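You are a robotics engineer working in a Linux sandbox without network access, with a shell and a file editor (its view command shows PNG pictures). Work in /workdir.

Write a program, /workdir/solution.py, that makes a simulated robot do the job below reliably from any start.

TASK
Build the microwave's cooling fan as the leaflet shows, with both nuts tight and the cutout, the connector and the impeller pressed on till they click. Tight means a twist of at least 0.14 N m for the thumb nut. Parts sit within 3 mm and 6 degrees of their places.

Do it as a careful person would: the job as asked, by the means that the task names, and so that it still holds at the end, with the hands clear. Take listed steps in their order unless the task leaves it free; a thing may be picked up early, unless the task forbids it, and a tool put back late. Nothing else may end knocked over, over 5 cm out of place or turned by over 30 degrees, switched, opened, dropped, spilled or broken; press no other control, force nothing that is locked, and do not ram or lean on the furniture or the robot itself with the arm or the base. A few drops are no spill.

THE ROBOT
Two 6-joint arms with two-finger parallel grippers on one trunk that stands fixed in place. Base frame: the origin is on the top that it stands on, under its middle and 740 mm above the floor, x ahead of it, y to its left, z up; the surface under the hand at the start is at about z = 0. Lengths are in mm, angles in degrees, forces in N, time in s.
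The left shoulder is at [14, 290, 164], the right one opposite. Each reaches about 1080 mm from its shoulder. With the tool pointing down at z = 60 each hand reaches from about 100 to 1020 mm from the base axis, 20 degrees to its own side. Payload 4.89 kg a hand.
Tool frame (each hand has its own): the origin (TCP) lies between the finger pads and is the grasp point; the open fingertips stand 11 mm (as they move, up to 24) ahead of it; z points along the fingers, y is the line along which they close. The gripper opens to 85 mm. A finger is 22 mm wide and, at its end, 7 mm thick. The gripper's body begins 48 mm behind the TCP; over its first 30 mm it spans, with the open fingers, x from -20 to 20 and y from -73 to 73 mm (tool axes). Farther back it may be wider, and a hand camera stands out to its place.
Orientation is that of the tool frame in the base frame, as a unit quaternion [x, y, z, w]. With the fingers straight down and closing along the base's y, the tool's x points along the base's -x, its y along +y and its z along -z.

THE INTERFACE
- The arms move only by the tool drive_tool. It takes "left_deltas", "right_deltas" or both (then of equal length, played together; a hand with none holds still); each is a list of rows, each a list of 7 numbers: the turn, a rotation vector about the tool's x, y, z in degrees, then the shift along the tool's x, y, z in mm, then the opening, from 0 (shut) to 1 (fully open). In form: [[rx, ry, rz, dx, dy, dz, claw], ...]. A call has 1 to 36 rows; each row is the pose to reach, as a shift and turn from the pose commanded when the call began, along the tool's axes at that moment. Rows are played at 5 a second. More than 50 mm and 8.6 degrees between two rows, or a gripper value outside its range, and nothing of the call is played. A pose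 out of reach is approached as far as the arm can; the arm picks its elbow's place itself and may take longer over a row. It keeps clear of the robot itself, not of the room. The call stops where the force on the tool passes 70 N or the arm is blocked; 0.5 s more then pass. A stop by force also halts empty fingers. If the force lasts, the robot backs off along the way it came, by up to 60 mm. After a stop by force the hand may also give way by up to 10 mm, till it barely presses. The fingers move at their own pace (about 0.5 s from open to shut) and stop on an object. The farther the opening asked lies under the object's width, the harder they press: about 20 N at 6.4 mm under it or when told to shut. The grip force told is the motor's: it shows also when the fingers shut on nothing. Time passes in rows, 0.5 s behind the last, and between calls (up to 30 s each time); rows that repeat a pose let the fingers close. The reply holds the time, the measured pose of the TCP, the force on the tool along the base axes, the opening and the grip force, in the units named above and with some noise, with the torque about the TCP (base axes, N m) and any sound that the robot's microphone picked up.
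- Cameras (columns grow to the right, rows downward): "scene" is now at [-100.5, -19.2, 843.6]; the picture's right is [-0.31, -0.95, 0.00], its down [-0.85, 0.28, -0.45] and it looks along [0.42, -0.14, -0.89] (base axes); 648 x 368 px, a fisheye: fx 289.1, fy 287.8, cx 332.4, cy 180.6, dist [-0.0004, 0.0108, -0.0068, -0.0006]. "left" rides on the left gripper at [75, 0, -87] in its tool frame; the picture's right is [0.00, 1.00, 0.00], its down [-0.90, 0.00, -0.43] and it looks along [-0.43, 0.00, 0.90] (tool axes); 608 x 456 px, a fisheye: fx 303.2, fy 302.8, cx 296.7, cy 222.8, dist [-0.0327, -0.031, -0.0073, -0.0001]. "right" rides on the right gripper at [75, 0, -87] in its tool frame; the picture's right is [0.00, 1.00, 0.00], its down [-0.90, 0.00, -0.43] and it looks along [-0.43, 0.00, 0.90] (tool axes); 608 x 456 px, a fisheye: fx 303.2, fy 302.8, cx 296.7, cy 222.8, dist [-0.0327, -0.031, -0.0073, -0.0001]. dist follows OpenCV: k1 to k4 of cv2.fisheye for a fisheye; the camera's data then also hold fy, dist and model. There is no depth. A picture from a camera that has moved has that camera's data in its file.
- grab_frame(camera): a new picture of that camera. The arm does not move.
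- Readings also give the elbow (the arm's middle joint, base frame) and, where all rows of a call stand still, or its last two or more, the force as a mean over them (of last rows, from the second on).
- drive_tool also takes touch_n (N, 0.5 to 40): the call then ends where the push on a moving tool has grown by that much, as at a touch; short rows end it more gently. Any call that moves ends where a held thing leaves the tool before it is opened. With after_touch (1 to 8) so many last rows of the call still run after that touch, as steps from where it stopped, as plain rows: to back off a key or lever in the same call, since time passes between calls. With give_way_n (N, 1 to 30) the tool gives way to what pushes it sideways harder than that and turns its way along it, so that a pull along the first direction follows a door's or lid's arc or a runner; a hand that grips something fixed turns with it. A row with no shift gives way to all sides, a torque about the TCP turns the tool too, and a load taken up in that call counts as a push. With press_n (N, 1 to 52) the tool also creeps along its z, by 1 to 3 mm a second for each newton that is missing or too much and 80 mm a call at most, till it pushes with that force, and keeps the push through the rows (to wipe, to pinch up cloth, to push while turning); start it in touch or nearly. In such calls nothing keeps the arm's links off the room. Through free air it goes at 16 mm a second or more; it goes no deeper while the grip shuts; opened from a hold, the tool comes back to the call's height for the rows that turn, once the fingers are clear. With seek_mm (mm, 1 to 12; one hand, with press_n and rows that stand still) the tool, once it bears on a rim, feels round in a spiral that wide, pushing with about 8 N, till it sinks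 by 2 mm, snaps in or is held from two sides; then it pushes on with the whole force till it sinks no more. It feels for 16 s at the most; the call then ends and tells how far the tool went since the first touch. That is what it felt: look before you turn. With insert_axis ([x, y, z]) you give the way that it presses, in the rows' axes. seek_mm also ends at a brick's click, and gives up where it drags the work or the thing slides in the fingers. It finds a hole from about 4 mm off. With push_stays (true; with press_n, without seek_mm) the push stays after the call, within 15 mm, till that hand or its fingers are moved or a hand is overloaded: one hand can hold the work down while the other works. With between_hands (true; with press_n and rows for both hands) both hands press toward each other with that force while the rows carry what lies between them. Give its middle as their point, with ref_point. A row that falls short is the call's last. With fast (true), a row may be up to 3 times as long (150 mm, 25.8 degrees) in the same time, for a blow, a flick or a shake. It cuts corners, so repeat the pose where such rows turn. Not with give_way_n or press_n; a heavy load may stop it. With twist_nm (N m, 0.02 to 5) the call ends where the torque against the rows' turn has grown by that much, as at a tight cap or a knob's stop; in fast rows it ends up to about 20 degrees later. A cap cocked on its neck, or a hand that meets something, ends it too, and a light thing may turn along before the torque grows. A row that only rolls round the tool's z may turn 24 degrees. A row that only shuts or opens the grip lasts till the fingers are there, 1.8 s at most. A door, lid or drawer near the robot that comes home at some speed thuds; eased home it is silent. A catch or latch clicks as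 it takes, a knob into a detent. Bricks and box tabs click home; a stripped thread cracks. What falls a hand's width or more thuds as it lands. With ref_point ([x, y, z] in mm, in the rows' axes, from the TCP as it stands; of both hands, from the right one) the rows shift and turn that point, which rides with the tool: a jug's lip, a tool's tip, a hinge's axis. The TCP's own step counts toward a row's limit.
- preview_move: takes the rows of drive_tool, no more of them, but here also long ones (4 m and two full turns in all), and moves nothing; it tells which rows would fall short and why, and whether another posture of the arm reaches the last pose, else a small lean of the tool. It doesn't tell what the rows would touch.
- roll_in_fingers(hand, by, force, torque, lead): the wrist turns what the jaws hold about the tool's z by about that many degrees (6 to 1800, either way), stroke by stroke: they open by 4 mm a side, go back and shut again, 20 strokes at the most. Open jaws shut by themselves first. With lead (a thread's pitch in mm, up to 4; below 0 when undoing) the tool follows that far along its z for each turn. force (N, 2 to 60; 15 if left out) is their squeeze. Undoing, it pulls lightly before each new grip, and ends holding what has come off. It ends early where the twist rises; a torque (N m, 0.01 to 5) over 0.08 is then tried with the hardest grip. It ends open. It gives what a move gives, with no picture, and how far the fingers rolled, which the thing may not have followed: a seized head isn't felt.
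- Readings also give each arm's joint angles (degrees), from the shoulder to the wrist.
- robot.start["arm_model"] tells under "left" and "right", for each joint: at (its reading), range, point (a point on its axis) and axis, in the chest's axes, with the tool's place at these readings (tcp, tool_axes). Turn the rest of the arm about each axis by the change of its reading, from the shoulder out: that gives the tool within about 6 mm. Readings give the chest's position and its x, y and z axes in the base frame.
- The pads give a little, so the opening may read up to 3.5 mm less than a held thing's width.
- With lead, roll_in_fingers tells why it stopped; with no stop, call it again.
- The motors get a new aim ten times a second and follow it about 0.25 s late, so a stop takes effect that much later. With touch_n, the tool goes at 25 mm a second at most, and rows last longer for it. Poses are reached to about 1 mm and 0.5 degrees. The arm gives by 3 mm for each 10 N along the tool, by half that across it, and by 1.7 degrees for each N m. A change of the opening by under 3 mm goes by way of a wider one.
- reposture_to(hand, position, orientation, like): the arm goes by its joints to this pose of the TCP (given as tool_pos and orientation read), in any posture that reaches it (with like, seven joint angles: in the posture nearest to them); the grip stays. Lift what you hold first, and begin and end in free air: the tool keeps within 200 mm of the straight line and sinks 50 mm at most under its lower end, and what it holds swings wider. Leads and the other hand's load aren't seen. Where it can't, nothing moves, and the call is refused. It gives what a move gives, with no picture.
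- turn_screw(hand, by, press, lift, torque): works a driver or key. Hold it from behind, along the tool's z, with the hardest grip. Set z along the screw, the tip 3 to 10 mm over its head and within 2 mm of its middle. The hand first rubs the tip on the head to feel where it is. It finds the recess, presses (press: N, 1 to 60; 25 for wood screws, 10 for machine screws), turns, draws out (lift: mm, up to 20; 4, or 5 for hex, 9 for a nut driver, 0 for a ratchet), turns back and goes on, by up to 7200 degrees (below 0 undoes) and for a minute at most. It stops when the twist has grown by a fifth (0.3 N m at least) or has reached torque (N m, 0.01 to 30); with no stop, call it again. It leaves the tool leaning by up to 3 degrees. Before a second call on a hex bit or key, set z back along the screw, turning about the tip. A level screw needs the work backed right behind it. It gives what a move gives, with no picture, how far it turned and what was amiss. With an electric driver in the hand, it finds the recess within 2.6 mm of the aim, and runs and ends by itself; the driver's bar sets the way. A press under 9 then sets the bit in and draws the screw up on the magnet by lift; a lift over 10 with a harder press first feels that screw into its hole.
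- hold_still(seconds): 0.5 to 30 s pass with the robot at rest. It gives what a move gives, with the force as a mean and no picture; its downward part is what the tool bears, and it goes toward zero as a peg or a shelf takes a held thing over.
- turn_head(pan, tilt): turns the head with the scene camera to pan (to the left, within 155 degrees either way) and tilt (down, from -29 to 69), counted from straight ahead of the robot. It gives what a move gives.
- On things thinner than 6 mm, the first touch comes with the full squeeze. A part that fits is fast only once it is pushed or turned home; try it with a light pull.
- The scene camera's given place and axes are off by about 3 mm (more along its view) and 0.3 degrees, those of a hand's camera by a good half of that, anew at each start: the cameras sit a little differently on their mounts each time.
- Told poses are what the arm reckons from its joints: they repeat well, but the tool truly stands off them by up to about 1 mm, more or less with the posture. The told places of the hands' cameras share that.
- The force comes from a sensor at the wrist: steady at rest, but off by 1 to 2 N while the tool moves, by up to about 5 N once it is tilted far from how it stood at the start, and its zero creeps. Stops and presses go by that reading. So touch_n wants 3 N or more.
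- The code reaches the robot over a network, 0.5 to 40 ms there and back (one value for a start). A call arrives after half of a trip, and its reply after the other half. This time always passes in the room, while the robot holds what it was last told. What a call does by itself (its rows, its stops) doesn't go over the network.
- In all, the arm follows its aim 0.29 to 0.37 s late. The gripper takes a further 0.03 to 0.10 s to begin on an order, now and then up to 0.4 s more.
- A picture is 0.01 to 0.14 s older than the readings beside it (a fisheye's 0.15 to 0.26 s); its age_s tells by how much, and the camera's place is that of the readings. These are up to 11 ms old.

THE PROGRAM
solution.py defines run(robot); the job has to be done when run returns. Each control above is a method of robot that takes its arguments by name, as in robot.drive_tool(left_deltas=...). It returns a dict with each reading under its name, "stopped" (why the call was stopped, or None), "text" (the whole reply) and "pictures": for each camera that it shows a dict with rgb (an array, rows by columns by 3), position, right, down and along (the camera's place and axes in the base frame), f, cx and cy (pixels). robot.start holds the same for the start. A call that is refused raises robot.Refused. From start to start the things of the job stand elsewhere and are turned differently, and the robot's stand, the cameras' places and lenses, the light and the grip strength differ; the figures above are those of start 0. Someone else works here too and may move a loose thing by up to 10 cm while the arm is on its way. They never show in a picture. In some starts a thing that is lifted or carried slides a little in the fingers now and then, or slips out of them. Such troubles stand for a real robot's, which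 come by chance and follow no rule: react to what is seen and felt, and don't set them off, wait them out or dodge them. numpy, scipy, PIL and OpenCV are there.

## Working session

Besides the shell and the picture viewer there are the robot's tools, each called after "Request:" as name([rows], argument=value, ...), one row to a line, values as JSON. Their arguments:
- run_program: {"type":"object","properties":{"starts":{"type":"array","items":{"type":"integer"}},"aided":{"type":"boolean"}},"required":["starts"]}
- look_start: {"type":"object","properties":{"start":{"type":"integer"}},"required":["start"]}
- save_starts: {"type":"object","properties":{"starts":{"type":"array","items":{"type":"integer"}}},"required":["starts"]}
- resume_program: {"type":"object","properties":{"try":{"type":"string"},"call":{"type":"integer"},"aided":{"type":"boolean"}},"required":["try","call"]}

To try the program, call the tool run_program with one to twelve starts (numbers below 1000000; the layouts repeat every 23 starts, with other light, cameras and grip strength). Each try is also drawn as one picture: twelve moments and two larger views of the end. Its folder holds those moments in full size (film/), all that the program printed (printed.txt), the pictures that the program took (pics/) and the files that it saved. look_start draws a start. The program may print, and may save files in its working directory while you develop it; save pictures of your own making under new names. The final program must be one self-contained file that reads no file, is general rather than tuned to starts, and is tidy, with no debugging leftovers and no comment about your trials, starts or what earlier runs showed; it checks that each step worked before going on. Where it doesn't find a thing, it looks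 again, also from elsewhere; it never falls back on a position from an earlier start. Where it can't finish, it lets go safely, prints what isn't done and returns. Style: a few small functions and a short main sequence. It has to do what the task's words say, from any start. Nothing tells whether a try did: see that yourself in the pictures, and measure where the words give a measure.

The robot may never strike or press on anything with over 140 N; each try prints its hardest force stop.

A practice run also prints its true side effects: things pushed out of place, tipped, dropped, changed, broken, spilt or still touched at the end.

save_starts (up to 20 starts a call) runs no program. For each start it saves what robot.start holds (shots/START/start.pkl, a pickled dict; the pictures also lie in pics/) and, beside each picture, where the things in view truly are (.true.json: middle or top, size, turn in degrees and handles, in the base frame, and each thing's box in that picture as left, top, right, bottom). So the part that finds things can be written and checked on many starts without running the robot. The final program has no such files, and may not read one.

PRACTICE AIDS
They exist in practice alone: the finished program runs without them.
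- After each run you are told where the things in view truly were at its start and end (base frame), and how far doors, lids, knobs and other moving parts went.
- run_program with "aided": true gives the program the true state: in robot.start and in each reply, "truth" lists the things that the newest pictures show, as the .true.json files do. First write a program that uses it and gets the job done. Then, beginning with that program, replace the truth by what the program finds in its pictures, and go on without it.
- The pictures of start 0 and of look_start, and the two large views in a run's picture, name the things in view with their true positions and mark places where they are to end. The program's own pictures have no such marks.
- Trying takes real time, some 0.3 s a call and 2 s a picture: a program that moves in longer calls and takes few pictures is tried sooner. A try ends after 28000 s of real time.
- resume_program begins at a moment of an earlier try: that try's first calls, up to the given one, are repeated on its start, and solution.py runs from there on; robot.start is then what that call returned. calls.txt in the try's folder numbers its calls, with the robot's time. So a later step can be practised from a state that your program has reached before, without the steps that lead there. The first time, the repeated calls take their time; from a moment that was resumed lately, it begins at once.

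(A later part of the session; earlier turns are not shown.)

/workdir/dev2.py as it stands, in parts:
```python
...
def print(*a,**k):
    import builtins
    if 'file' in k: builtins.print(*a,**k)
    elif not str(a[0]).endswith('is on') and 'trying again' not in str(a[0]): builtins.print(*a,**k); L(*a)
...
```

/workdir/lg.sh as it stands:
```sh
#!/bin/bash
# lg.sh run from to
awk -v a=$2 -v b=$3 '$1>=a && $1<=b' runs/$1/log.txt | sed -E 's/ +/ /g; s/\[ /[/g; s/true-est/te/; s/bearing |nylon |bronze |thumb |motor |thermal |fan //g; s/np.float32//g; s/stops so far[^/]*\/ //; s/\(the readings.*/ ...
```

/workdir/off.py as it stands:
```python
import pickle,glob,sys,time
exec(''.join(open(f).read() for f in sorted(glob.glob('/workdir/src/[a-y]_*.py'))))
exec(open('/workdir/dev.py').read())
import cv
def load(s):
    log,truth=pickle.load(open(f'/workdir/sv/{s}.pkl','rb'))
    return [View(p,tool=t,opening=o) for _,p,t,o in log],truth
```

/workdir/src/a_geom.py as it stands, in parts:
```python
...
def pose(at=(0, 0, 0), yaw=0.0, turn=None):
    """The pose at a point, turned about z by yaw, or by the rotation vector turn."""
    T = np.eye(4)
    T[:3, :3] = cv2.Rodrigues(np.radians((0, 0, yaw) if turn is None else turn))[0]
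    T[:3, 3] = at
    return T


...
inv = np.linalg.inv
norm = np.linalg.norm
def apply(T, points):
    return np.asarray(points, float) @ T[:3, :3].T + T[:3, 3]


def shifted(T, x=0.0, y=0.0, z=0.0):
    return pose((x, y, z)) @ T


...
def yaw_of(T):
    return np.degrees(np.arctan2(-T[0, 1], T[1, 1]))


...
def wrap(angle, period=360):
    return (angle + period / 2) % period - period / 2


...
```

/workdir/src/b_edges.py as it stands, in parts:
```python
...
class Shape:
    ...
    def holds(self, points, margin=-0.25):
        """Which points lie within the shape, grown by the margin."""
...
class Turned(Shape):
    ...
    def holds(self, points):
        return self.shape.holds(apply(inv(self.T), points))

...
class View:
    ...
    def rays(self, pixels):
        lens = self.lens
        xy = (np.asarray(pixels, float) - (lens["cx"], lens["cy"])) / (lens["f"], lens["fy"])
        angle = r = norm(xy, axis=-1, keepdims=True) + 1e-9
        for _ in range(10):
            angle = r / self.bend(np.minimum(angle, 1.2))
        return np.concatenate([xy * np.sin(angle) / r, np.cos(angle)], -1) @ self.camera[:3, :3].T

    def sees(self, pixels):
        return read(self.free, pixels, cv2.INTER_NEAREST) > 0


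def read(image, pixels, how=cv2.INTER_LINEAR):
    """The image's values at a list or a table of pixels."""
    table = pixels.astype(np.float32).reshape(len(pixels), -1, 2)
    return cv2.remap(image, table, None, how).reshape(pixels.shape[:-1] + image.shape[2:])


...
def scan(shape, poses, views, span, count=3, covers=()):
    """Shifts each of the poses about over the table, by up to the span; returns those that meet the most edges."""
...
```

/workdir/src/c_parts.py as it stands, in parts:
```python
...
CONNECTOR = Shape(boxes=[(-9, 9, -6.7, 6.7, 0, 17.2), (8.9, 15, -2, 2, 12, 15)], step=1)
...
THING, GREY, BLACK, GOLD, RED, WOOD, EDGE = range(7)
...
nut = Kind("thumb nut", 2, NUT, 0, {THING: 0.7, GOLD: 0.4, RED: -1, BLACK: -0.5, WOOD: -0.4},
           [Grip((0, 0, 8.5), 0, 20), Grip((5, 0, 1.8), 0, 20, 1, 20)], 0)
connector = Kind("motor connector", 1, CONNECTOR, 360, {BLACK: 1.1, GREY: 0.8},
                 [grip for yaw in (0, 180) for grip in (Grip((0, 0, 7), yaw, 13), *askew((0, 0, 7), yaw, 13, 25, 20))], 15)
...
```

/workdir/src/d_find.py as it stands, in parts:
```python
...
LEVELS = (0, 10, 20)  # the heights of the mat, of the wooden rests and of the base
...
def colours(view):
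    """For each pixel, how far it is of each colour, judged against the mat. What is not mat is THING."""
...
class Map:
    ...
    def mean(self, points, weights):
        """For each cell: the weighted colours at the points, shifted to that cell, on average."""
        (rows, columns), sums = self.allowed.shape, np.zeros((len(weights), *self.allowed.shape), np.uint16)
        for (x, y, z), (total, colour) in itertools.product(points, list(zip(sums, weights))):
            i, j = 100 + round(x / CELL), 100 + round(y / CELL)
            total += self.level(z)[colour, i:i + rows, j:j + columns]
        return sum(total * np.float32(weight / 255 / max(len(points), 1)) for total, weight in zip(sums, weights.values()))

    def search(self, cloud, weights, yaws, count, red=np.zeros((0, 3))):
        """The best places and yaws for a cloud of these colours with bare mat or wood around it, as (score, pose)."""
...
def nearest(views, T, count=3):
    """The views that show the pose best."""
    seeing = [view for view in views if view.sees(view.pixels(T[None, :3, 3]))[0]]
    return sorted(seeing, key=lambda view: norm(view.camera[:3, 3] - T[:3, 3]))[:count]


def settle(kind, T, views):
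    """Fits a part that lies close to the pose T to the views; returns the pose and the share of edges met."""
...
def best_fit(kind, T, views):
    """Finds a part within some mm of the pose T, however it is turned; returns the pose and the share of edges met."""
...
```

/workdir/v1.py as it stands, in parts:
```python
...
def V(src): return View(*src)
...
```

```bash
cd /workdir; ./lg.sh 029_start39 120 254 200 | grep -v setdown; echo; ./lg.sh 029_start33 148 210 200 | grep -v setdown; cat v1.py; cat pic.py
```

```text
 120 223 near [345. 283. 12.] [('spacer', '[336.1 279.1 -0. ] y-0 t0.0', 1.58, '')] TRUTH []
 120 223 UPRIGHT 
 120 223 ===== bush
 120 223 -- topple
 121 223 plan 1s bush#x 27.6 left w 14 27 [420.5 4. 23.7] y69 t60.0 | [451.1 -64.5 31.5] y-60 t30.0
 128 235 seen bush#x [414.9 -11.1 -0. ] y-0 t0.0 d [0.7 1.3 -0. ] sh 0.80 0.83 te [0.1 -1.9 0.2] tilt 0
 131 240 shut 13.5 [421.1 4.9 23.1] y69 t60.3
 136 250 lower [-4.6 0. -0.5]
 148 272 near [463. -85. 20.] [('bush#0', '[460.3 -80.2 0. ] y29 t0.0', 1.4, '')] TRUTH []
 148 272 -- set up
 150 278 plan 0s bush#0 28.3 left w 14 27 [449.7 -86.2 26.8] y-151 t45.0 | [452. -246.2 30.4] y-60 t30.0
 157 290 seen bush#0 [459.2 -80.4 -0. ] y-60 t0.0 d [-1.1 -0.2 -0. ] sh 0.72 0.68 
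 159 296 plan 0s bush#0 23.5 right w 14 27 [453.2 -69.8 26.8] y120 t45.0 | [468. -273.8 30.4] y120 t30.0
 166 308 seen bush#0 [459.2 -79.8 -0. ] y-61 t0.0 d [0. 0.6 -0. ] sh 0.65 0.62 
 169 313 shut 13.5 [453.2 -69.1 27.2] y119 t44.9
 174 321 lower [3.6 0.6 -1. ]
 186 337 near [457. -254. 12.] [('bush', '[461.3 -262.4 -0. ] y0 t0.0', 1.57, '')] TRUTH []
 186 337 UPRIGHT 
 186 337 ===== bridge
 186 337 -- topple
 188 338 PV {'r:he other arm': 1}
 190 342 plan 0s none
 190 342 NO TOPPLE
 191 343 PV {'l:he other arm': 1}
 200 359 near [89. 44. 8.] [('bridge', '[88.8 43.6 -0. ] y4 t0.0', 1.44, '')] TRUTH []
 200 359 UPRIGHT 
 200 359 ===== nut
 200 359 -- topple
 202 370 plan 2s nut#x 22.7 right w 20 33 [130. -82.5 30.8] y20 t45.0 | [228.3 139.8 29.6] y60 t45.0
 209 382 seen nut#x [119. -86.5 0. ] y0 t0.0 d [0.4 0.2 0. ] sh 0.90 0.82 
 212 387 shut 20.1 [130.4 -82.8 31. ] y20 t44.8
 217 395 lower [-4.6 -0.2 -0.3]
 229 419 near [244. 166. 25.] [('nut', '[236.9 160.8 -0. ] y0 t0.0', 1.23, '')] TRUTH []
 229 419 -- topple
 230 419 plan 1s nut#x 22.8 left w 20 33 [253.3 166.5 27.6] y19 t60.0 | [402.6 290. 34.9] y30 t30.0
 237 438 seen nut#x [237.8 159.9 -0. ] y0 t0.0 d [0.9 -0.9 -0. ] sh 0.58 0.45 te [1.2 1.1 2.5] tilt 90
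 240 444 shut 21.9 [254.1 164.9 28.1] y19 t60.0
 243 448 > stopped in row 14 (left hand): the held thing left the tool
 244 450 TROUBLE a nut has slipped from the fingers
 254 463 near [419. 301. 50.] [('nut', '[451.1 336.3 -0. ] y-0 t0.0', 1.26, '')] TRUTH []
 254 463 UPRIGHT 
 254 463 ===== cutout
 254 463 -- topple
 254 463 plan 0s none
 254 463 NO TOPPLE

 148 256 near [266. 140. 20.] [('bush#0', '[258.4 142. 0. ] y-2 t0.0', 1.53, 'te [0.6 0. 0. ] tilt 90 dyaw -0')] TRUTH []
 148 256 -- set up
 153 262 plan 1s none
 154 262 PV {"r:robot's body": 2, "l:robot's body": 2}
 154 262 plan 0s bush#0 8.2 right w 14 27 [258.4 142. 26.1] y-2 t0.0 | [460. -140. 26.1] y35 t0.0
 161 275 seen bush#0 [258.8 141.7 0. ] y-2 t0.0 d [0.4 -0.3 0. ] sh 0.76 0.85 te [0.2 0.3 0. ] tilt 90 dyaw -0
 164 279 shut 14.1 [258.8 142.1 26.3] y-2 t0.1
 169 287 lower [0.4 -0.4 -0.9]
 181 301 near [460. -140. 0.] [('bush#0', '[463.3 -145.2 -0. ] y34 t0.0', 1.5, 'te [0.7 1.2 0. ] tilt 90 dyaw 1')] TRUTH []
 181 301 -- set up
 183 306 plan 0s bush#0 41.8 left w 14 27 [453.2 -152.1 26.8] y-146 t45.0 | [340. -184.1 30.4] y-90 t30.0
 190 319 seen bush#0 [463. -144.8 -0. ] y34 t0.0 d [-0.3 0.4 -0. ] sh 0.81 0.74 te [1. 0.8 0. ] tilt 90 dyaw 1
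 193 324 shut 14.1 [452.4 -151.7 26.5] y-146 t45.3
 198 332 lower [-4.6 0.2 -1.7]
 210 354 near [340. -207. 12.] [('bush', '[338.7 -200.1 -0. ] y-0 t0.0', 1.59, 'te [0.3 1.1 0.2] tilt 0')] TRUTH []
 210 354 UPRIGHT te [0.3 1.1 0.2] tilt 0
 210 354 ===== bridge
 210 354 -- topple
 210 354 plan 0s none
 210 354 NO TOPPLE
exec(open('/workdir/off.py').read())
def V(src): return View(*src)
def ld(run,pat): return [pickle.load(open(f,'rb')) for f in sorted(glob.glob(f'/workdir/runs/{run}/kept/{pat}'))]
import sys,glob,os,cv2,numpy as np
# pic.py run from to [cols] [scale]: the pictures grabbed between these calls
R='runs/'+sys.argv[1]; a,b=int(sys.argv[2]),int(sys.argv[3]); n=int(sys.argv[4]) if len(sys.argv)>4 else 3; k=float(sys.argv[5]) if len(sys.argv)>5 else .66
calls=[int(l.split()[0]) for l in open(R+'/calls.txt') if 'grab_frame' in l]
pics=sorted([f for f in glob.glob(R+'/pics/*.png') if not os.path.basename(f).startswith('000')],key=lambda f:int(os.path.basename(f).split('_')[0]))
ims=[]
for c,f in zip(calls[-len(pics):],pics):
    if a<=c<=b: im=cv2.resize(cv2.imread(f)[::-1,::-1],None,fx=k,fy=k,interpolation=cv2.INTER_AREA); cv2.putText(im,str(c),(3,14),0,.5,(0,255,255)); ims.append(im)
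while len(ims)%n and len(ims)>n: ims.append(0*ims[0])
cv2.imwrite('v/w.png',np.vstack([np.hstack(ims[i:i+n]) for i in range(0,len(ims),n)]))
```

```bash
cd /workdir; cat off.py; ls runs/029_start45/kept | tr '\n' ' '; python3 - <<'E'
import cv2,glob,numpy as np
fs=sorted(glob.glob('runs/029_start45/fits/*seen*'))[5:11]+sorted(glob.glob('runs/029_start29/fits/*seen*'))[4:12]
ims=[cv2.imread(f) for f in fs]
while len(ims)%3: ims.append(0*ims[0])
cv2.imwrite('v/w.png',np.vstack([np.hstack(ims[i:i+3]) for i in range(0,len(ims),3)]))
E
```

```text
import pickle,glob,sys,time
exec(''.join(open(f).read() for f in sorted(glob.glob('/workdir/src/[a-y]_*.py'))))
exec(open('/workdir/dev.py').read())
import cv
def load(s):
    log,truth=pickle.load(open(f'/workdir/sv/{s}.pkl','rb'))
    return [View(p,tool=t,opening=o) for _,p,t,o in log],truth
0038_survey.pkl 0051_cal.pkl 0064_cal.pkl 0064_stock.pkl 0072_seen.pkl 0092_near.pkl 0100_seen.pkl 0120_near.pkl 0128_seen.pkl 0145_near.pkl 0153_seen.pkl 0173_near.pkl 0181_seen.pkl 0199_near.pkl 0207_seen.pkl 0216_seen.pkl 0236_near.pkl 0244_seen.pkl 0256_seen.pkl 0263_seen.pkl 0274_near.pkl 0284_near.pkl 0293_near.pkl 0302_near.pkl 
```

View /workdir/v/w.png

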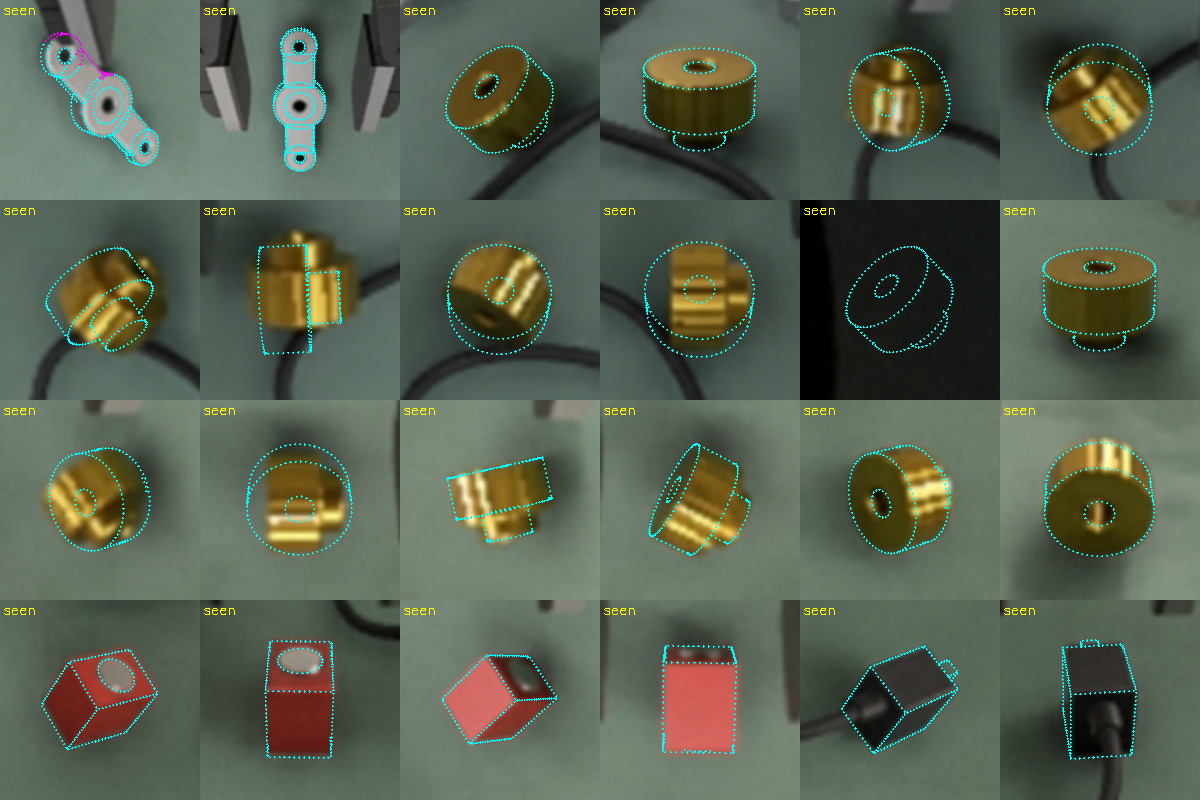

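```bash
cd /workdir; cat > e15.py <<'E'
exec(open('v1.py').read())
cv2.setNumThreads(1)
def overlap(shape,T,view):
    if not hasattr(view,'thing'): view.thing=colours(view)[...,THING].astype(np.float32)
    middle,eye=apply(T,shape.middle),view.camera[:3,3]
    pixels=view.pixels(middle)+np.mgrid[-1:1:41j,-1:1:41j].reshape(2,-1).T*160*shape.size/norm(middle-eye)
    pixels=pixels[view.sees(pixels)]
    if not len(pixels): return 0
    points=eye+view.rays(pixels)[:,None]*(norm(middle-eye)+np.linspace(-.5,.5,40)*shape.size)[:,None]
    a=shape.holds(apply(inv(T),points)).any(1); b=read(view.thing,pixels)
    return np.minimum(a,b).sum()/max(np.maximum(a,b).sum(),1)
if __name__=='__main__':
  for f in sorted(glob.glob('runs/02[4-9]*/kept/*seen.pkl')):
    src,name,T0,truth=pickle.load(open(f,'rb'))
    if name!=connector.name: continue
    views=[V(s) for s in src]; T,q=best_fit(connector,T0,views)
    c=[t for t in truth if t['name']==name]
    m=pose(apply(T,(0,0,0))); out=[]
    for yaw in (0,180):
        S,q=settle(connector,T@pose(yaw=yaw),views); out.append('%4.0f sh %.2f ov %.3f %.3f'%(wrap(c[0]['yaw']+90-yaw_of(S)) if c else wrap(yaw_of(T0)-yaw_of(S))+1000,q,*[overlap(CONNECTOR,S,v) for v in views]))
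    print(f[5:16],f[-13:-9],' | '.join(out))
E
OMP_NUM_THREADS=1 python3 e15.py
```

```text
024_start1/ 0437   -0 sh 0.66 ov 0.639 0.535 | -180 sh 0.52 ov 0.577 0.519
024_start4/ 0522    1 sh 0.63 ov 0.741 0.703 | -180 sh 0.50 ov 0.699 0.695
024_start5/ 0466    2 sh 0.80 ov 0.297 0.267 | -180 sh 0.65 ov 0.288 0.248
024_start6/ 0401    2 sh 0.68 ov 0.737 0.715 | -180 sh 0.52 ov 0.686 0.693
024_start9/ 0428    1 sh 0.70 ov 0.754 0.796 | -180 sh 0.60 ov 0.695 0.771
027_start11 0536    0 sh 0.72 ov 0.665 0.768 | -180 sh 0.72 ov 0.605 0.763
027_start11 0556    3 sh 0.33 ov 0.569 0.797 | -177 sh 0.31 ov 0.547 0.814
027_start11 0584 -179 sh 0.51 ov 0.607 0.690 |    1 sh 0.48 ov 0.620 0.657
027_start11 0591 -177 sh 0.39 ov 0.618 0.661 |    4 sh 0.34 ov 0.622 0.581
027_start11 0633  177 sh 0.43 ov 0.596 0.630 |   -3 sh 0.40 ov 0.579 0.596
027_start11 0651 -176 sh 0.43 ov 0.595 0.672 |    4 sh 0.37 ov 0.599 0.599
027_start11 0669 -178 sh 0.42 ov 0.607 0.674 |   -1 sh 0.43 ov 0.602 0.631
027_start11 0710 -176 sh 0.43 ov 0.608 0.735 |    4 sh 0.39 ov 0.606 0.677
027_start11 0736 -178 sh 0.31 ov 0.475 0.653 |    3 sh 0.31 ov 0.503 0.640
027_start11 0754 -178 sh 0.53 ov 0.598 0.605 |    2 sh 0.48 ov 0.588 0.573
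027_start11 0815 -179 sh 0.53 ov 0.515 0.604 |    1 sh 0.47 ov 0.486 0.599
027_start12 0422 1002 sh 0.04 ov 0.129 0.000 |  821 sh 0.04 ov 0.122 0.000
027_start12 0473    1 sh 0.57 ov 0.708 0.269 | -179 sh 0.50 ov 0.660 0.253
027_start13 0509   -1 sh 0.63 ov 0.738 0.706 | -180 sh 0.53 ov 0.679 0.697
027_start14 0446    2 sh 0.53 ov 0.677 0.739 | -179 sh 0.45 ov 0.633 0.724
027_start15 0448 1002 sh 0.06 ov 0.000 0.000 |  823 sh 0.05 ov 0.000 0.000
027_start15 0499    1 sh 0.64 ov 0.756 0.739 | -179 sh 0.54 ov 0.705 0.728
027_start23 0494    1 sh 0.66 ov 0.712 0.752 | -179 sh 0.61 ov 0.663 0.719
027_start25 0430   -2 sh 0.77 ov 0.635 0.526 |  179 sh 0.63 ov 0.605 0.521
027_start26 0430    0 sh 0.69 ov 0.785 0.713 | -180 sh 0.58 ov 0.738 0.691
027_start33 0560   -0 sh 0.66 ov 0.712 0.768 |  180 sh 0.55 ov 0.661 0.737
028_start16 0426   -0 sh 0.67 ov 0.701 0.759 |  180 sh 0.59 ov 0.626 0.718
028_start17 0410    1 sh 0.58 ov 0.752 0.751 | -179 sh 0.58 ov 0.721 0.777
028_start18 0424   -2 sh 0.63 ov 0.705 0.722 |  180 sh 0.54 ov 0.650 0.703
028_start19 0426   -2 sh 0.70 ov 0.698 0.657 |  178 sh 0.56 ov 0.650 0.640
028_start21 0501   -0 sh 0.63 ov 0.694 0.281 |  180 sh 0.52 ov 0.636 0.260
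028_start48 0454   -2 sh 0.66 ov 0.623 0.584 |  176 sh 0.55 ov 0.597 0.581
028_start54 0400   -2 sh 0.64 ov 0.745 0.777 |  179 sh 0.53 ov 0.704 0.741
028_start56 0443    1 sh 0.66 ov 0.730 0.785 | -179 sh 0.58 ov 0.674 0.759
029_start29 0331 1173 sh 0.68 ov 0.737 0.638 |  993 sh 0.65 ov 0.726 0.628
029_start39 0282  822 sh 0.59 ov 0.695 0.637 | 1002 sh 0.53 ov 0.687 0.605
029_start41 0213   -1 sh 0.66 ov 0.668 0.779 |  180 sh 0.62 ov 0.677 0.745
```

```bash
cd /workdir; cat > e16.py <<'E'
exec(open('e15.py').read().split("if __name__")[0])
def allfits(kind,T,views,count):
    views, shape = nearest(views, T), kind.shape
    middle = pose(apply(T, shape.middle))
    turns = [pose(yaw=yaw) for yaw in np.arange(0, kind.period or 1, kind.stride)]
    poses = [middle @ turn @ inv(middle) @ T if kind.period == 360 else T @ turn for turn in turns]
    poses = [shifted(start, z=level - T[2, 3]) for start in poses for level in LEVELS]
    return [settle(kind, start, views) for start in [T, *scan(shape, poses, views, 10,count)]]
if __name__=='__main__':
 items=[]
 for r,ns in (('29',(200,220,228,240,247,267)),('45',(216,236,244,256,263)),('39',(209,229,237,254)),('33',None),('41',None)):
  for f in sorted(glob.glob(f'runs/029_start{r}/kept/*')):
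    if f.endswith('seen.pkl'):
        src,name,T0,truth=pickle.load(open(f,'rb'))
        if name==nut.name: items.append((f,src,T0,truth))
    if f.endswith('near.pkl'):
        src,point,base,leaf,built,loose,truth=pickle.load(open(f,'rb'))
        if sum(n==nut.name for n,_ in loose)<2:
            l=[x for x in open(f[:f.index('kept')]+'log.txt') if x.split()[0]==str(int(f[-13:-9])) and ' near ' in x][0]
            import re; m=re.search(r"'\[([^\]]*)\]",l)
            if m: items.append((f,src,pose([float(x) for x in m.group(1).split()]),truth))
 pickle.dump(items,open('nuts.pkl','wb'))
 for f,src,T0,truth in items:
    views=[V(s) for s in src]; out=[]
    for k in [nut]+nut.falls:
        r=[(q,np.mean([overlap(k.shape,S,v) for v in views]),S) for S,q in allfits(k,T0,views,8)]
        a=max(r[:4],key=lambda x:x[0]); b=max(r,key=lambda x:x[0]+2*x[1]); out.append('%.2f/%.2f y%4.0f z%2.0f> %.2f/%.2f y%4.0f z%2.0f'%(a[0],a[1],yaw_of(a[2]),a[2][2,3],b[0],b[1],yaw_of(b[2]),b[2][2,3]))
    c=[t['tilt'] for t in truth if t['name']==nut.name and norm(np.array(t['centre'])-T0[:3,3])<30]
    print(f[14:16],f[-13:-4],c,' | '.join(out))
E
OMP_NUM_THREADS=1 python3 e16.py
```

```text
29 0200_seen [] 0.36/0.55 y   0 z 0> 0.36/0.55 y   0 z 0 | 0.26/0.52 y-102 z-0> 0.26/0.52 y-102 z-0 | 0.18/0.48 y  -0 z-0> 0.18/0.48 y  -0 z-0
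29 0220_near [] 0.59/0.80 y  -0 z-0> 0.59/0.80 y  -0 z-0 | 0.49/0.60 y  -2 z-0> 0.47/0.70 y-151 z-0 | 0.60/0.79 y   0 z 0> 0.60/0.79 y   0 z 0
29 0228_seen [] 0.41/0.77 y  -0 z-0> 0.41/0.78 y   0 z-0 | 0.45/0.77 y 178 z 0> 0.45/0.79 y -29 z 0 | 0.38/0.57 y  -0 z-0> 0.39/0.71 y  -0 z10
29 0240_seen [] 0.47/0.70 y  -0 z 0> 0.47/0.70 y  -0 z 0 | 0.64/0.77 y  88 z-0> 0.64/0.77 y  88 z-0 | 0.43/0.47 y   0 z-0> 0.41/0.69 y  -0 z 0
29 0247_seen [] 0.46/0.79 y  88 z-0> 0.46/0.79 y  88 z-0 | 0.80/0.83 y  90 z-0> 0.80/0.83 y  90 z-0 | 0.35/0.50 y  88 z 0> 0.34/0.79 y  88 z10
29 0267_near [] 0.83/0.86 y  -0 z-0> 0.83/0.86 y  -0 z-0 | 0.38/0.64 y   1 z 0> 0.43/0.65 y -89 z-0 | 0.55/0.76 y  -0 z 0> 0.50/0.85 y   0 z10
45 0216_seen [] 0.71/0.64 y   0 z 0> 0.71/0.64 y   0 z 0 | 0.44/0.68 y -93 z-0> 0.47/0.66 y -70 z 0 | 0.35/0.53 y   0 z-0> 0.28/0.58 y   0 z-0
45 0236_near [] 0.66/0.75 y   0 z-0> 0.64/0.76 y   0 z-0 | 0.64/0.68 y 119 z-0> 0.64/0.68 y 119 z-0 | 0.62/0.71 y   0 z 0> 0.62/0.72 y   0 z 0
45 0244_seen [] 0.45/0.76 y  -0 z-0> 0.42/0.79 y   0 z-0 | 0.57/0.76 y 120 z 0> 0.57/0.76 y 120 z 0 | 0.45/0.59 y   0 z-0> 0.36/0.78 y   0 z10
45 0256_seen [] 0.44/0.78 y  -0 z 0> 0.44/0.78 y  -0 z 0 | 0.54/0.58 y  11 z-0> 0.46/0.73 y 108 z 0 | 0.43/0.68 y   0 z 0> 0.40/0.79 y  -0 z10
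45 0263_seen [] 0.46/0.66 y  11 z 0> 0.46/0.66 y  11 z 0 | 0.39/0.57 y-171 z-0> 0.39/0.61 y  -6 z-0 | 0.37/0.54 y  11 z-0> 0.37/0.67 y  11 z10
39 0209_seen [] 0.86/0.80 y   0 z 0> 0.86/0.80 y   0 z 0 | 0.37/0.66 y -18 z 0> 0.37/0.69 y 179 z 0 | 0.37/0.78 y  -0 z10> 0.37/0.78 y  -0 z10
39 0229_near [] 0.59/0.75 y   0 z-0> 0.58/0.77 y   0 z-0 | 0.53/0.61 y -19 z-0> 0.45/0.70 y  -3 z-0 | 0.51/0.72 y   0 z 0> 0.49/0.76 y   0 z 0
39 0237_seen [90] 0.52/0.85 y   0 z-0> 0.52/0.85 y   0 z-0 | 0.58/0.80 y  58 z-0> 0.58/0.85 y-122 z-0 | 0.40/0.67 y   0 z-0> 0.33/0.84 y  -0 z10
39 0254_near [] 0.56/0.85 y  -0 z-0> 0.56/0.85 y  -0 z-0 | 0.43/0.70 y-160 z-0> 0.43/0.70 y-160 z-0 | 0.60/0.86 y   0 z-0> 0.60/0.86 y   0 z-0
33 0230_seen [0] 0.83/0.85 y   0 z-0> 0.83/0.85 y   0 z-0 | 0.53/0.78 y  -3 z 0> 0.53/0.78 y  -3 z 0 | 0.41/0.74 y  -0 z 0> 0.35/0.86 y  -0 z10
33 0250_near [90] 0.55/0.70 y   0 z-0> 0.55/0.70 y   0 z-0 | 0.67/0.78 y-152 z-0> 0.67/0.78 y-152 z-0 | 0.43/0.73 y   0 z 0> 0.42/0.75 y  -0 z-0
33 0259_near [90] 0.50/0.70 y   0 z-0> 0.42/0.82 y   0 z 0 | 0.64/0.78 y-151 z-0> 0.64/0.78 y-151 z-0 | 0.44/0.71 y   0 z 0> 0.43/0.77 y   0 z-0
33 0267_seen [90] 0.34/0.41 y-151 z 0> 0.31/0.44 y-151 z-0 | 0.75/0.44 y-151 z-0> 0.75/0.45 y-153 z-0 | 0.31/0.44 y-151 z-0> 0.31/0.44 y-151 z-0
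33 0287_near [0] 0.81/0.86 y  -0 z-0> 0.81/0.86 y  -0 z-0 | 0.37/0.64 y  -1 z-0> 0.38/0.65 y 134 z 0 | 0.58/0.77 y   0 z 0> 0.43/0.86 y   0 z10
41 0139_seen [0] 0.74/0.87 y  -0 z-0> 0.74/0.87 y  -0 z-0 | 0.51/0.82 y -27 z 0> 0.51/0.82 y -27 z 0 | 0.36/0.88 y   0 z10> 0.36/0.88 y   0 z10
41 0159_near [90] 0.34/0.74 y  -0 z-0> 0.34/0.74 y  -0 z-0 | 0.68/0.77 y-178 z-0> 0.70/0.77 y-178 z-0 | 0.43/0.70 y   0 z 0> 0.43/0.70 y   0 z 0
41 0168_near [90] 0.28/0.80 y   0 z-0> 0.28/0.80 y   0 z-0 | 0.65/0.78 y-177 z-0> 0.65/0.78 y-179 z-0 | 0.42/0.69 y  -0 z 0> 0.42/0.69 y  -0 z 0
41 0176_seen [90] 0.36/0.81 y-179 z 0> 0.34/0.84 y-179 z-0 | 0.68/0.88 y-176 z-0> 0.68/0.88 y-176 z-0 | 0.34/0.74 y-179 z-0> 0.34/0.74 y-179 z-0
41 0196_near [0] 0.82/0.85 y  -0 z-0> 0.82/0.85 y  -0 z-0 | 0.43/0.68 y-154 z-0> 0.49/0.69 y  17 z-0 | 0.57/0.80 y   0 z 0> 0.57/0.80 y   0 z 0
```

```bash
cd /workdir; cat > e17.py <<'E'
exec(open('e16.py').read().split("if __name__=='__main__':\n items")[0])
for f,src,T0,truth in pickle.load(open('nuts.pkl','rb')):
    views=[V(s) for s in src]; out=[]; t0=time.time()
    k=nut.falls[0]; r=allfits(k,T0,views,40); t1=time.time()-t0
    for n in (4,12,41):
        S,q=max(r[:n],key=lambda x:x[1]); out.append('%.2f y%4.0f'%(q,yaw_of(S)))
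    t0=time.time()
    vs=nearest(views,T0); r=[settle(k,scan(k.shape,[pose(T0[:3,3]*(1,1,0),yaw)],vs,8,1)[0],vs) for yaw in range(0,360,15)]
    S,q=max(r,key=lambda x:x[1]); out.append('per yaw %.2f y%4.0f'%(q,yaw_of(S)))
    print(f[14:16],f[-13:-4],' | '.join(out),'up %.2f'%best_fit(nut,T0,views)[1],'%.1f %.1f'%(t1,time.time()-t0))
E
OMP_NUM_THREADS=1 python3 e17.py
```

```text
29 0200_seen 0.26 y-102 | 0.26 y-102 | 0.26 y-102 | per yaw 0.26 y-102 up 0.36 1.2 0.6
29 0220_near 0.49 y  -2 | 0.54 y-175 | 0.67 y  92 | per yaw 0.67 y  92 up 0.59 1.8 0.9
29 0228_seen 0.45 y 178 | 0.45 y 178 | 0.57 y  94 | per yaw 0.57 y  94 up 0.41 1.1 0.6
29 0240_seen 0.64 y  88 | 0.64 y  88 | 0.64 y  88 | per yaw 0.64 y  88 up 0.47 1.1 0.6
29 0247_seen 0.80 y  90 | 0.80 y  90 | 0.80 y  90 | per yaw 0.81 y  88 up 0.46 1.1 0.6
29 0267_near 0.38 y   1 | 0.43 y -89 | 0.43 y -89 | per yaw 0.43 y -89 up 0.83 1.7 0.9
45 0216_seen 0.44 y -93 | 0.47 y -70 | 0.47 y -70 | per yaw 0.47 y -70 up 0.71 1.2 0.6
45 0236_near 0.64 y 119 | 0.64 y 119 | 0.64 y 119 | per yaw 0.66 y 117 up 0.66 1.7 0.8
45 0244_seen 0.57 y 120 | 0.57 y 120 | 0.57 y 120 | per yaw 0.57 y 120 up 0.45 1.1 0.5
45 0256_seen 0.54 y  11 | 0.54 y  11 | 0.54 y  11 | per yaw 0.54 y  11 up 0.44 1.0 0.6
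45 0263_seen 0.39 y-171 | 0.51 y -79 | 0.52 y 104 | per yaw 0.59 y 101 up 0.46 1.1 0.5
39 0209_seen 0.37 y -18 | 0.37 y 179 | 0.41 y 153 | per yaw 0.41 y 153 up 0.86 1.1 0.5
39 0229_near 0.53 y -19 | 0.58 y -29 | 0.62 y-121 | per yaw 0.62 y-121 up 0.59 1.6 0.8
39 0237_seen 0.58 y  58 | 0.58 y  58 | 0.58 y  58 | per yaw 0.58 y  58 up 0.52 1.0 0.5
39 0254_near 0.43 y-160 | 0.45 y  47 | 0.49 y-116 | per yaw 0.49 y-116 up 0.56 1.6 0.8
33 0230_seen 0.53 y  -3 | 0.53 y  -3 | 0.53 y  -3 | per yaw 0.53 y  -3 up 0.83 1.0 0.5
33 0250_near 0.67 y-152 | 0.67 y-152 | 0.67 y-152 | per yaw 0.67 y-152 up 0.55 1.5 0.7
33 0259_near 0.64 y-151 | 0.64 y-151 | 0.64 y-151 | per yaw 0.64 y-151 up 0.50 1.5 0.9
33 0267_seen 0.75 y-151 | 0.75 y-151 | 0.75 y-151 | per yaw 0.75 y-152 up 0.34 1.1 0.6
33 0287_near 0.37 y  -1 | 0.41 y -29 | 0.41 y -29 | per yaw 0.41 y -29 up 0.81 1.6 0.8
41 0139_seen 0.51 y -27 | 0.51 y -27 | 0.51 y -27 | per yaw 0.51 y -27 up 0.74 1.1 0.5
41 0159_near 0.68 y-178 | 0.70 y-178 | 0.70 y-178 | per yaw 0.70 y-178 up 0.34 1.4 0.7
41 0168_near 0.65 y-177 | 0.65 y-177 | 0.65 y-177 | per yaw 0.65 y-177 up 0.28 1.3 0.7
41 0176_seen 0.68 y-176 | 0.68 y-176 | 0.68 y-176 | per yaw 0.68 y-176 up 0.36 1.0 0.5
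41 0196_near 0.43 y-154 | 0.49 y  17 | 0.49 y  17 | per yaw 0.49 y  17 up 0.82 1.6 0.8
```

```bash
cd /workdir; cat > e18.py <<'E'
exec(open('v1.py').read())
cv2.setNumThreads(1)
LEAD=[(x,0,13.5) for x in (12,14,16,18,20)]
def bare(T,views):
    out=[]
    for v in views:
        if not hasattr(v,'c'): v.c=colours(v)
        px=v.pixels(apply(T,LEAD)); c=read(v.c,px)
        out.append(v.sees(px)*(1-(c[:,BLACK]+c[:,GREY])))
    return np.max(out,0)
for f in sorted(glob.glob('runs/02[4-9]*/kept/*seen.pkl')):
    src,name,T0,truth=pickle.load(open(f,'rb'))
    if name!=connector.name: continue
    views=[V(s) for s in src]; T,q=best_fit(connector,T0,views)
    c=[t for t in truth if t['name']==name]; out=[]
    for yaw in (0,180):
        S,q=settle(connector,T@pose(yaw=yaw),views); out.append('%4.0f sh %.2f %s'%(wrap(c[0]['yaw']+90-yaw_of(S)) if c else wrap(yaw_of(T0)-yaw_of(S))+1000,q,''.join('%d'%min(9,10*b) for b in bare(S,views))))
    print(f[5:16],f[-13:-9],' | '.join(out))
E
OMP_NUM_THREADS=1 python3 e18.py
```

```text
024_start1/ 0437   -0 sh 0.66 00004 | -180 sh 0.52 99999
024_start4/ 0522    1 sh 0.63 00000 | -180 sh 0.50 99999
024_start5/ 0466    2 sh 0.80 00000 | -180 sh 0.65 00000
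024_start6/ 0401    2 sh 0.68 00034 | -180 sh 0.52 99999
024_start9/ 0428    1 sh 0.70 00016 | -180 sh 0.60 99999
027_start11 0536    0 sh 0.72 00001 | -180 sh 0.72 99999
027_start11 0556    3 sh 0.33 03999 | -177 sh 0.31 99999
027_start11 0584 -179 sh 0.51 99999 |    1 sh 0.48 99999
027_start11 0591 -177 sh 0.39 99999 |    4 sh 0.34 99999
027_start11 0633  177 sh 0.43 99999 |   -3 sh 0.40 99999
027_start11 0651 -176 sh 0.43 99999 |    4 sh 0.37 99999
027_start11 0669 -178 sh 0.42 99999 |   -1 sh 0.43 99999
027_start11 0710 -176 sh 0.43 99999 |    4 sh 0.39 99999
027_start11 0736 -178 sh 0.31 99999 |    3 sh 0.31 08999
027_start11 0754 -178 sh 0.53 99999 |    2 sh 0.48 59999
027_start11 0815 -179 sh 0.53 99999 |    1 sh 0.47 77999
027_start12 0422 1002 sh 0.04 99999 |  821 sh 0.04 99999
027_start12 0473    1 sh 0.57 00000 | -179 sh 0.50 99999
027_start13 0509   -1 sh 0.63 00011 | -180 sh 0.53 99999
027_start14 0446    2 sh 0.53 00001 | -179 sh 0.45 99999
027_start15 0448 1002 sh 0.06 99999 |  823 sh 0.05 99999
027_start15 0499    1 sh 0.64 00000 | -179 sh 0.54 99999
027_start23 0494    1 sh 0.66 00010 | -179 sh 0.61 99999
027_start25 0430   -2 sh 0.77 00012 |  179 sh 0.63 99999
027_start26 0430    0 sh 0.69 00000 | -180 sh 0.58 99999
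027_start33 0560   -0 sh 0.66 00024 |  180 sh 0.55 99999
028_start16 0426   -0 sh 0.67 00001 |  180 sh 0.59 99999
028_start17 0410    1 sh 0.58 00012 | -179 sh 0.58 99999
028_start18 0424   -2 sh 0.63 00134 |  180 sh 0.54 99999
028_start19 0426   -2 sh 0.70 00034 |  178 sh 0.56 99999
028_start21 0501   -0 sh 0.63 00000 |  180 sh 0.52 99999
028_start48 0454   -2 sh 0.66 00000 |  176 sh 0.55 99999
028_start54 0400   -2 sh 0.64 00378 |  179 sh 0.53 99999
028_start56 0443    1 sh 0.66 00000 | -179 sh 0.58 99999
029_start29 0331 1173 sh 0.68 29999 |  993 sh 0.65 00000
029_start39 0282  822 sh 0.59 49999 | 1002 sh 0.53 00000
029_start41 0213   -1 sh 0.66 00015 |  180 sh 0.62 99999
```

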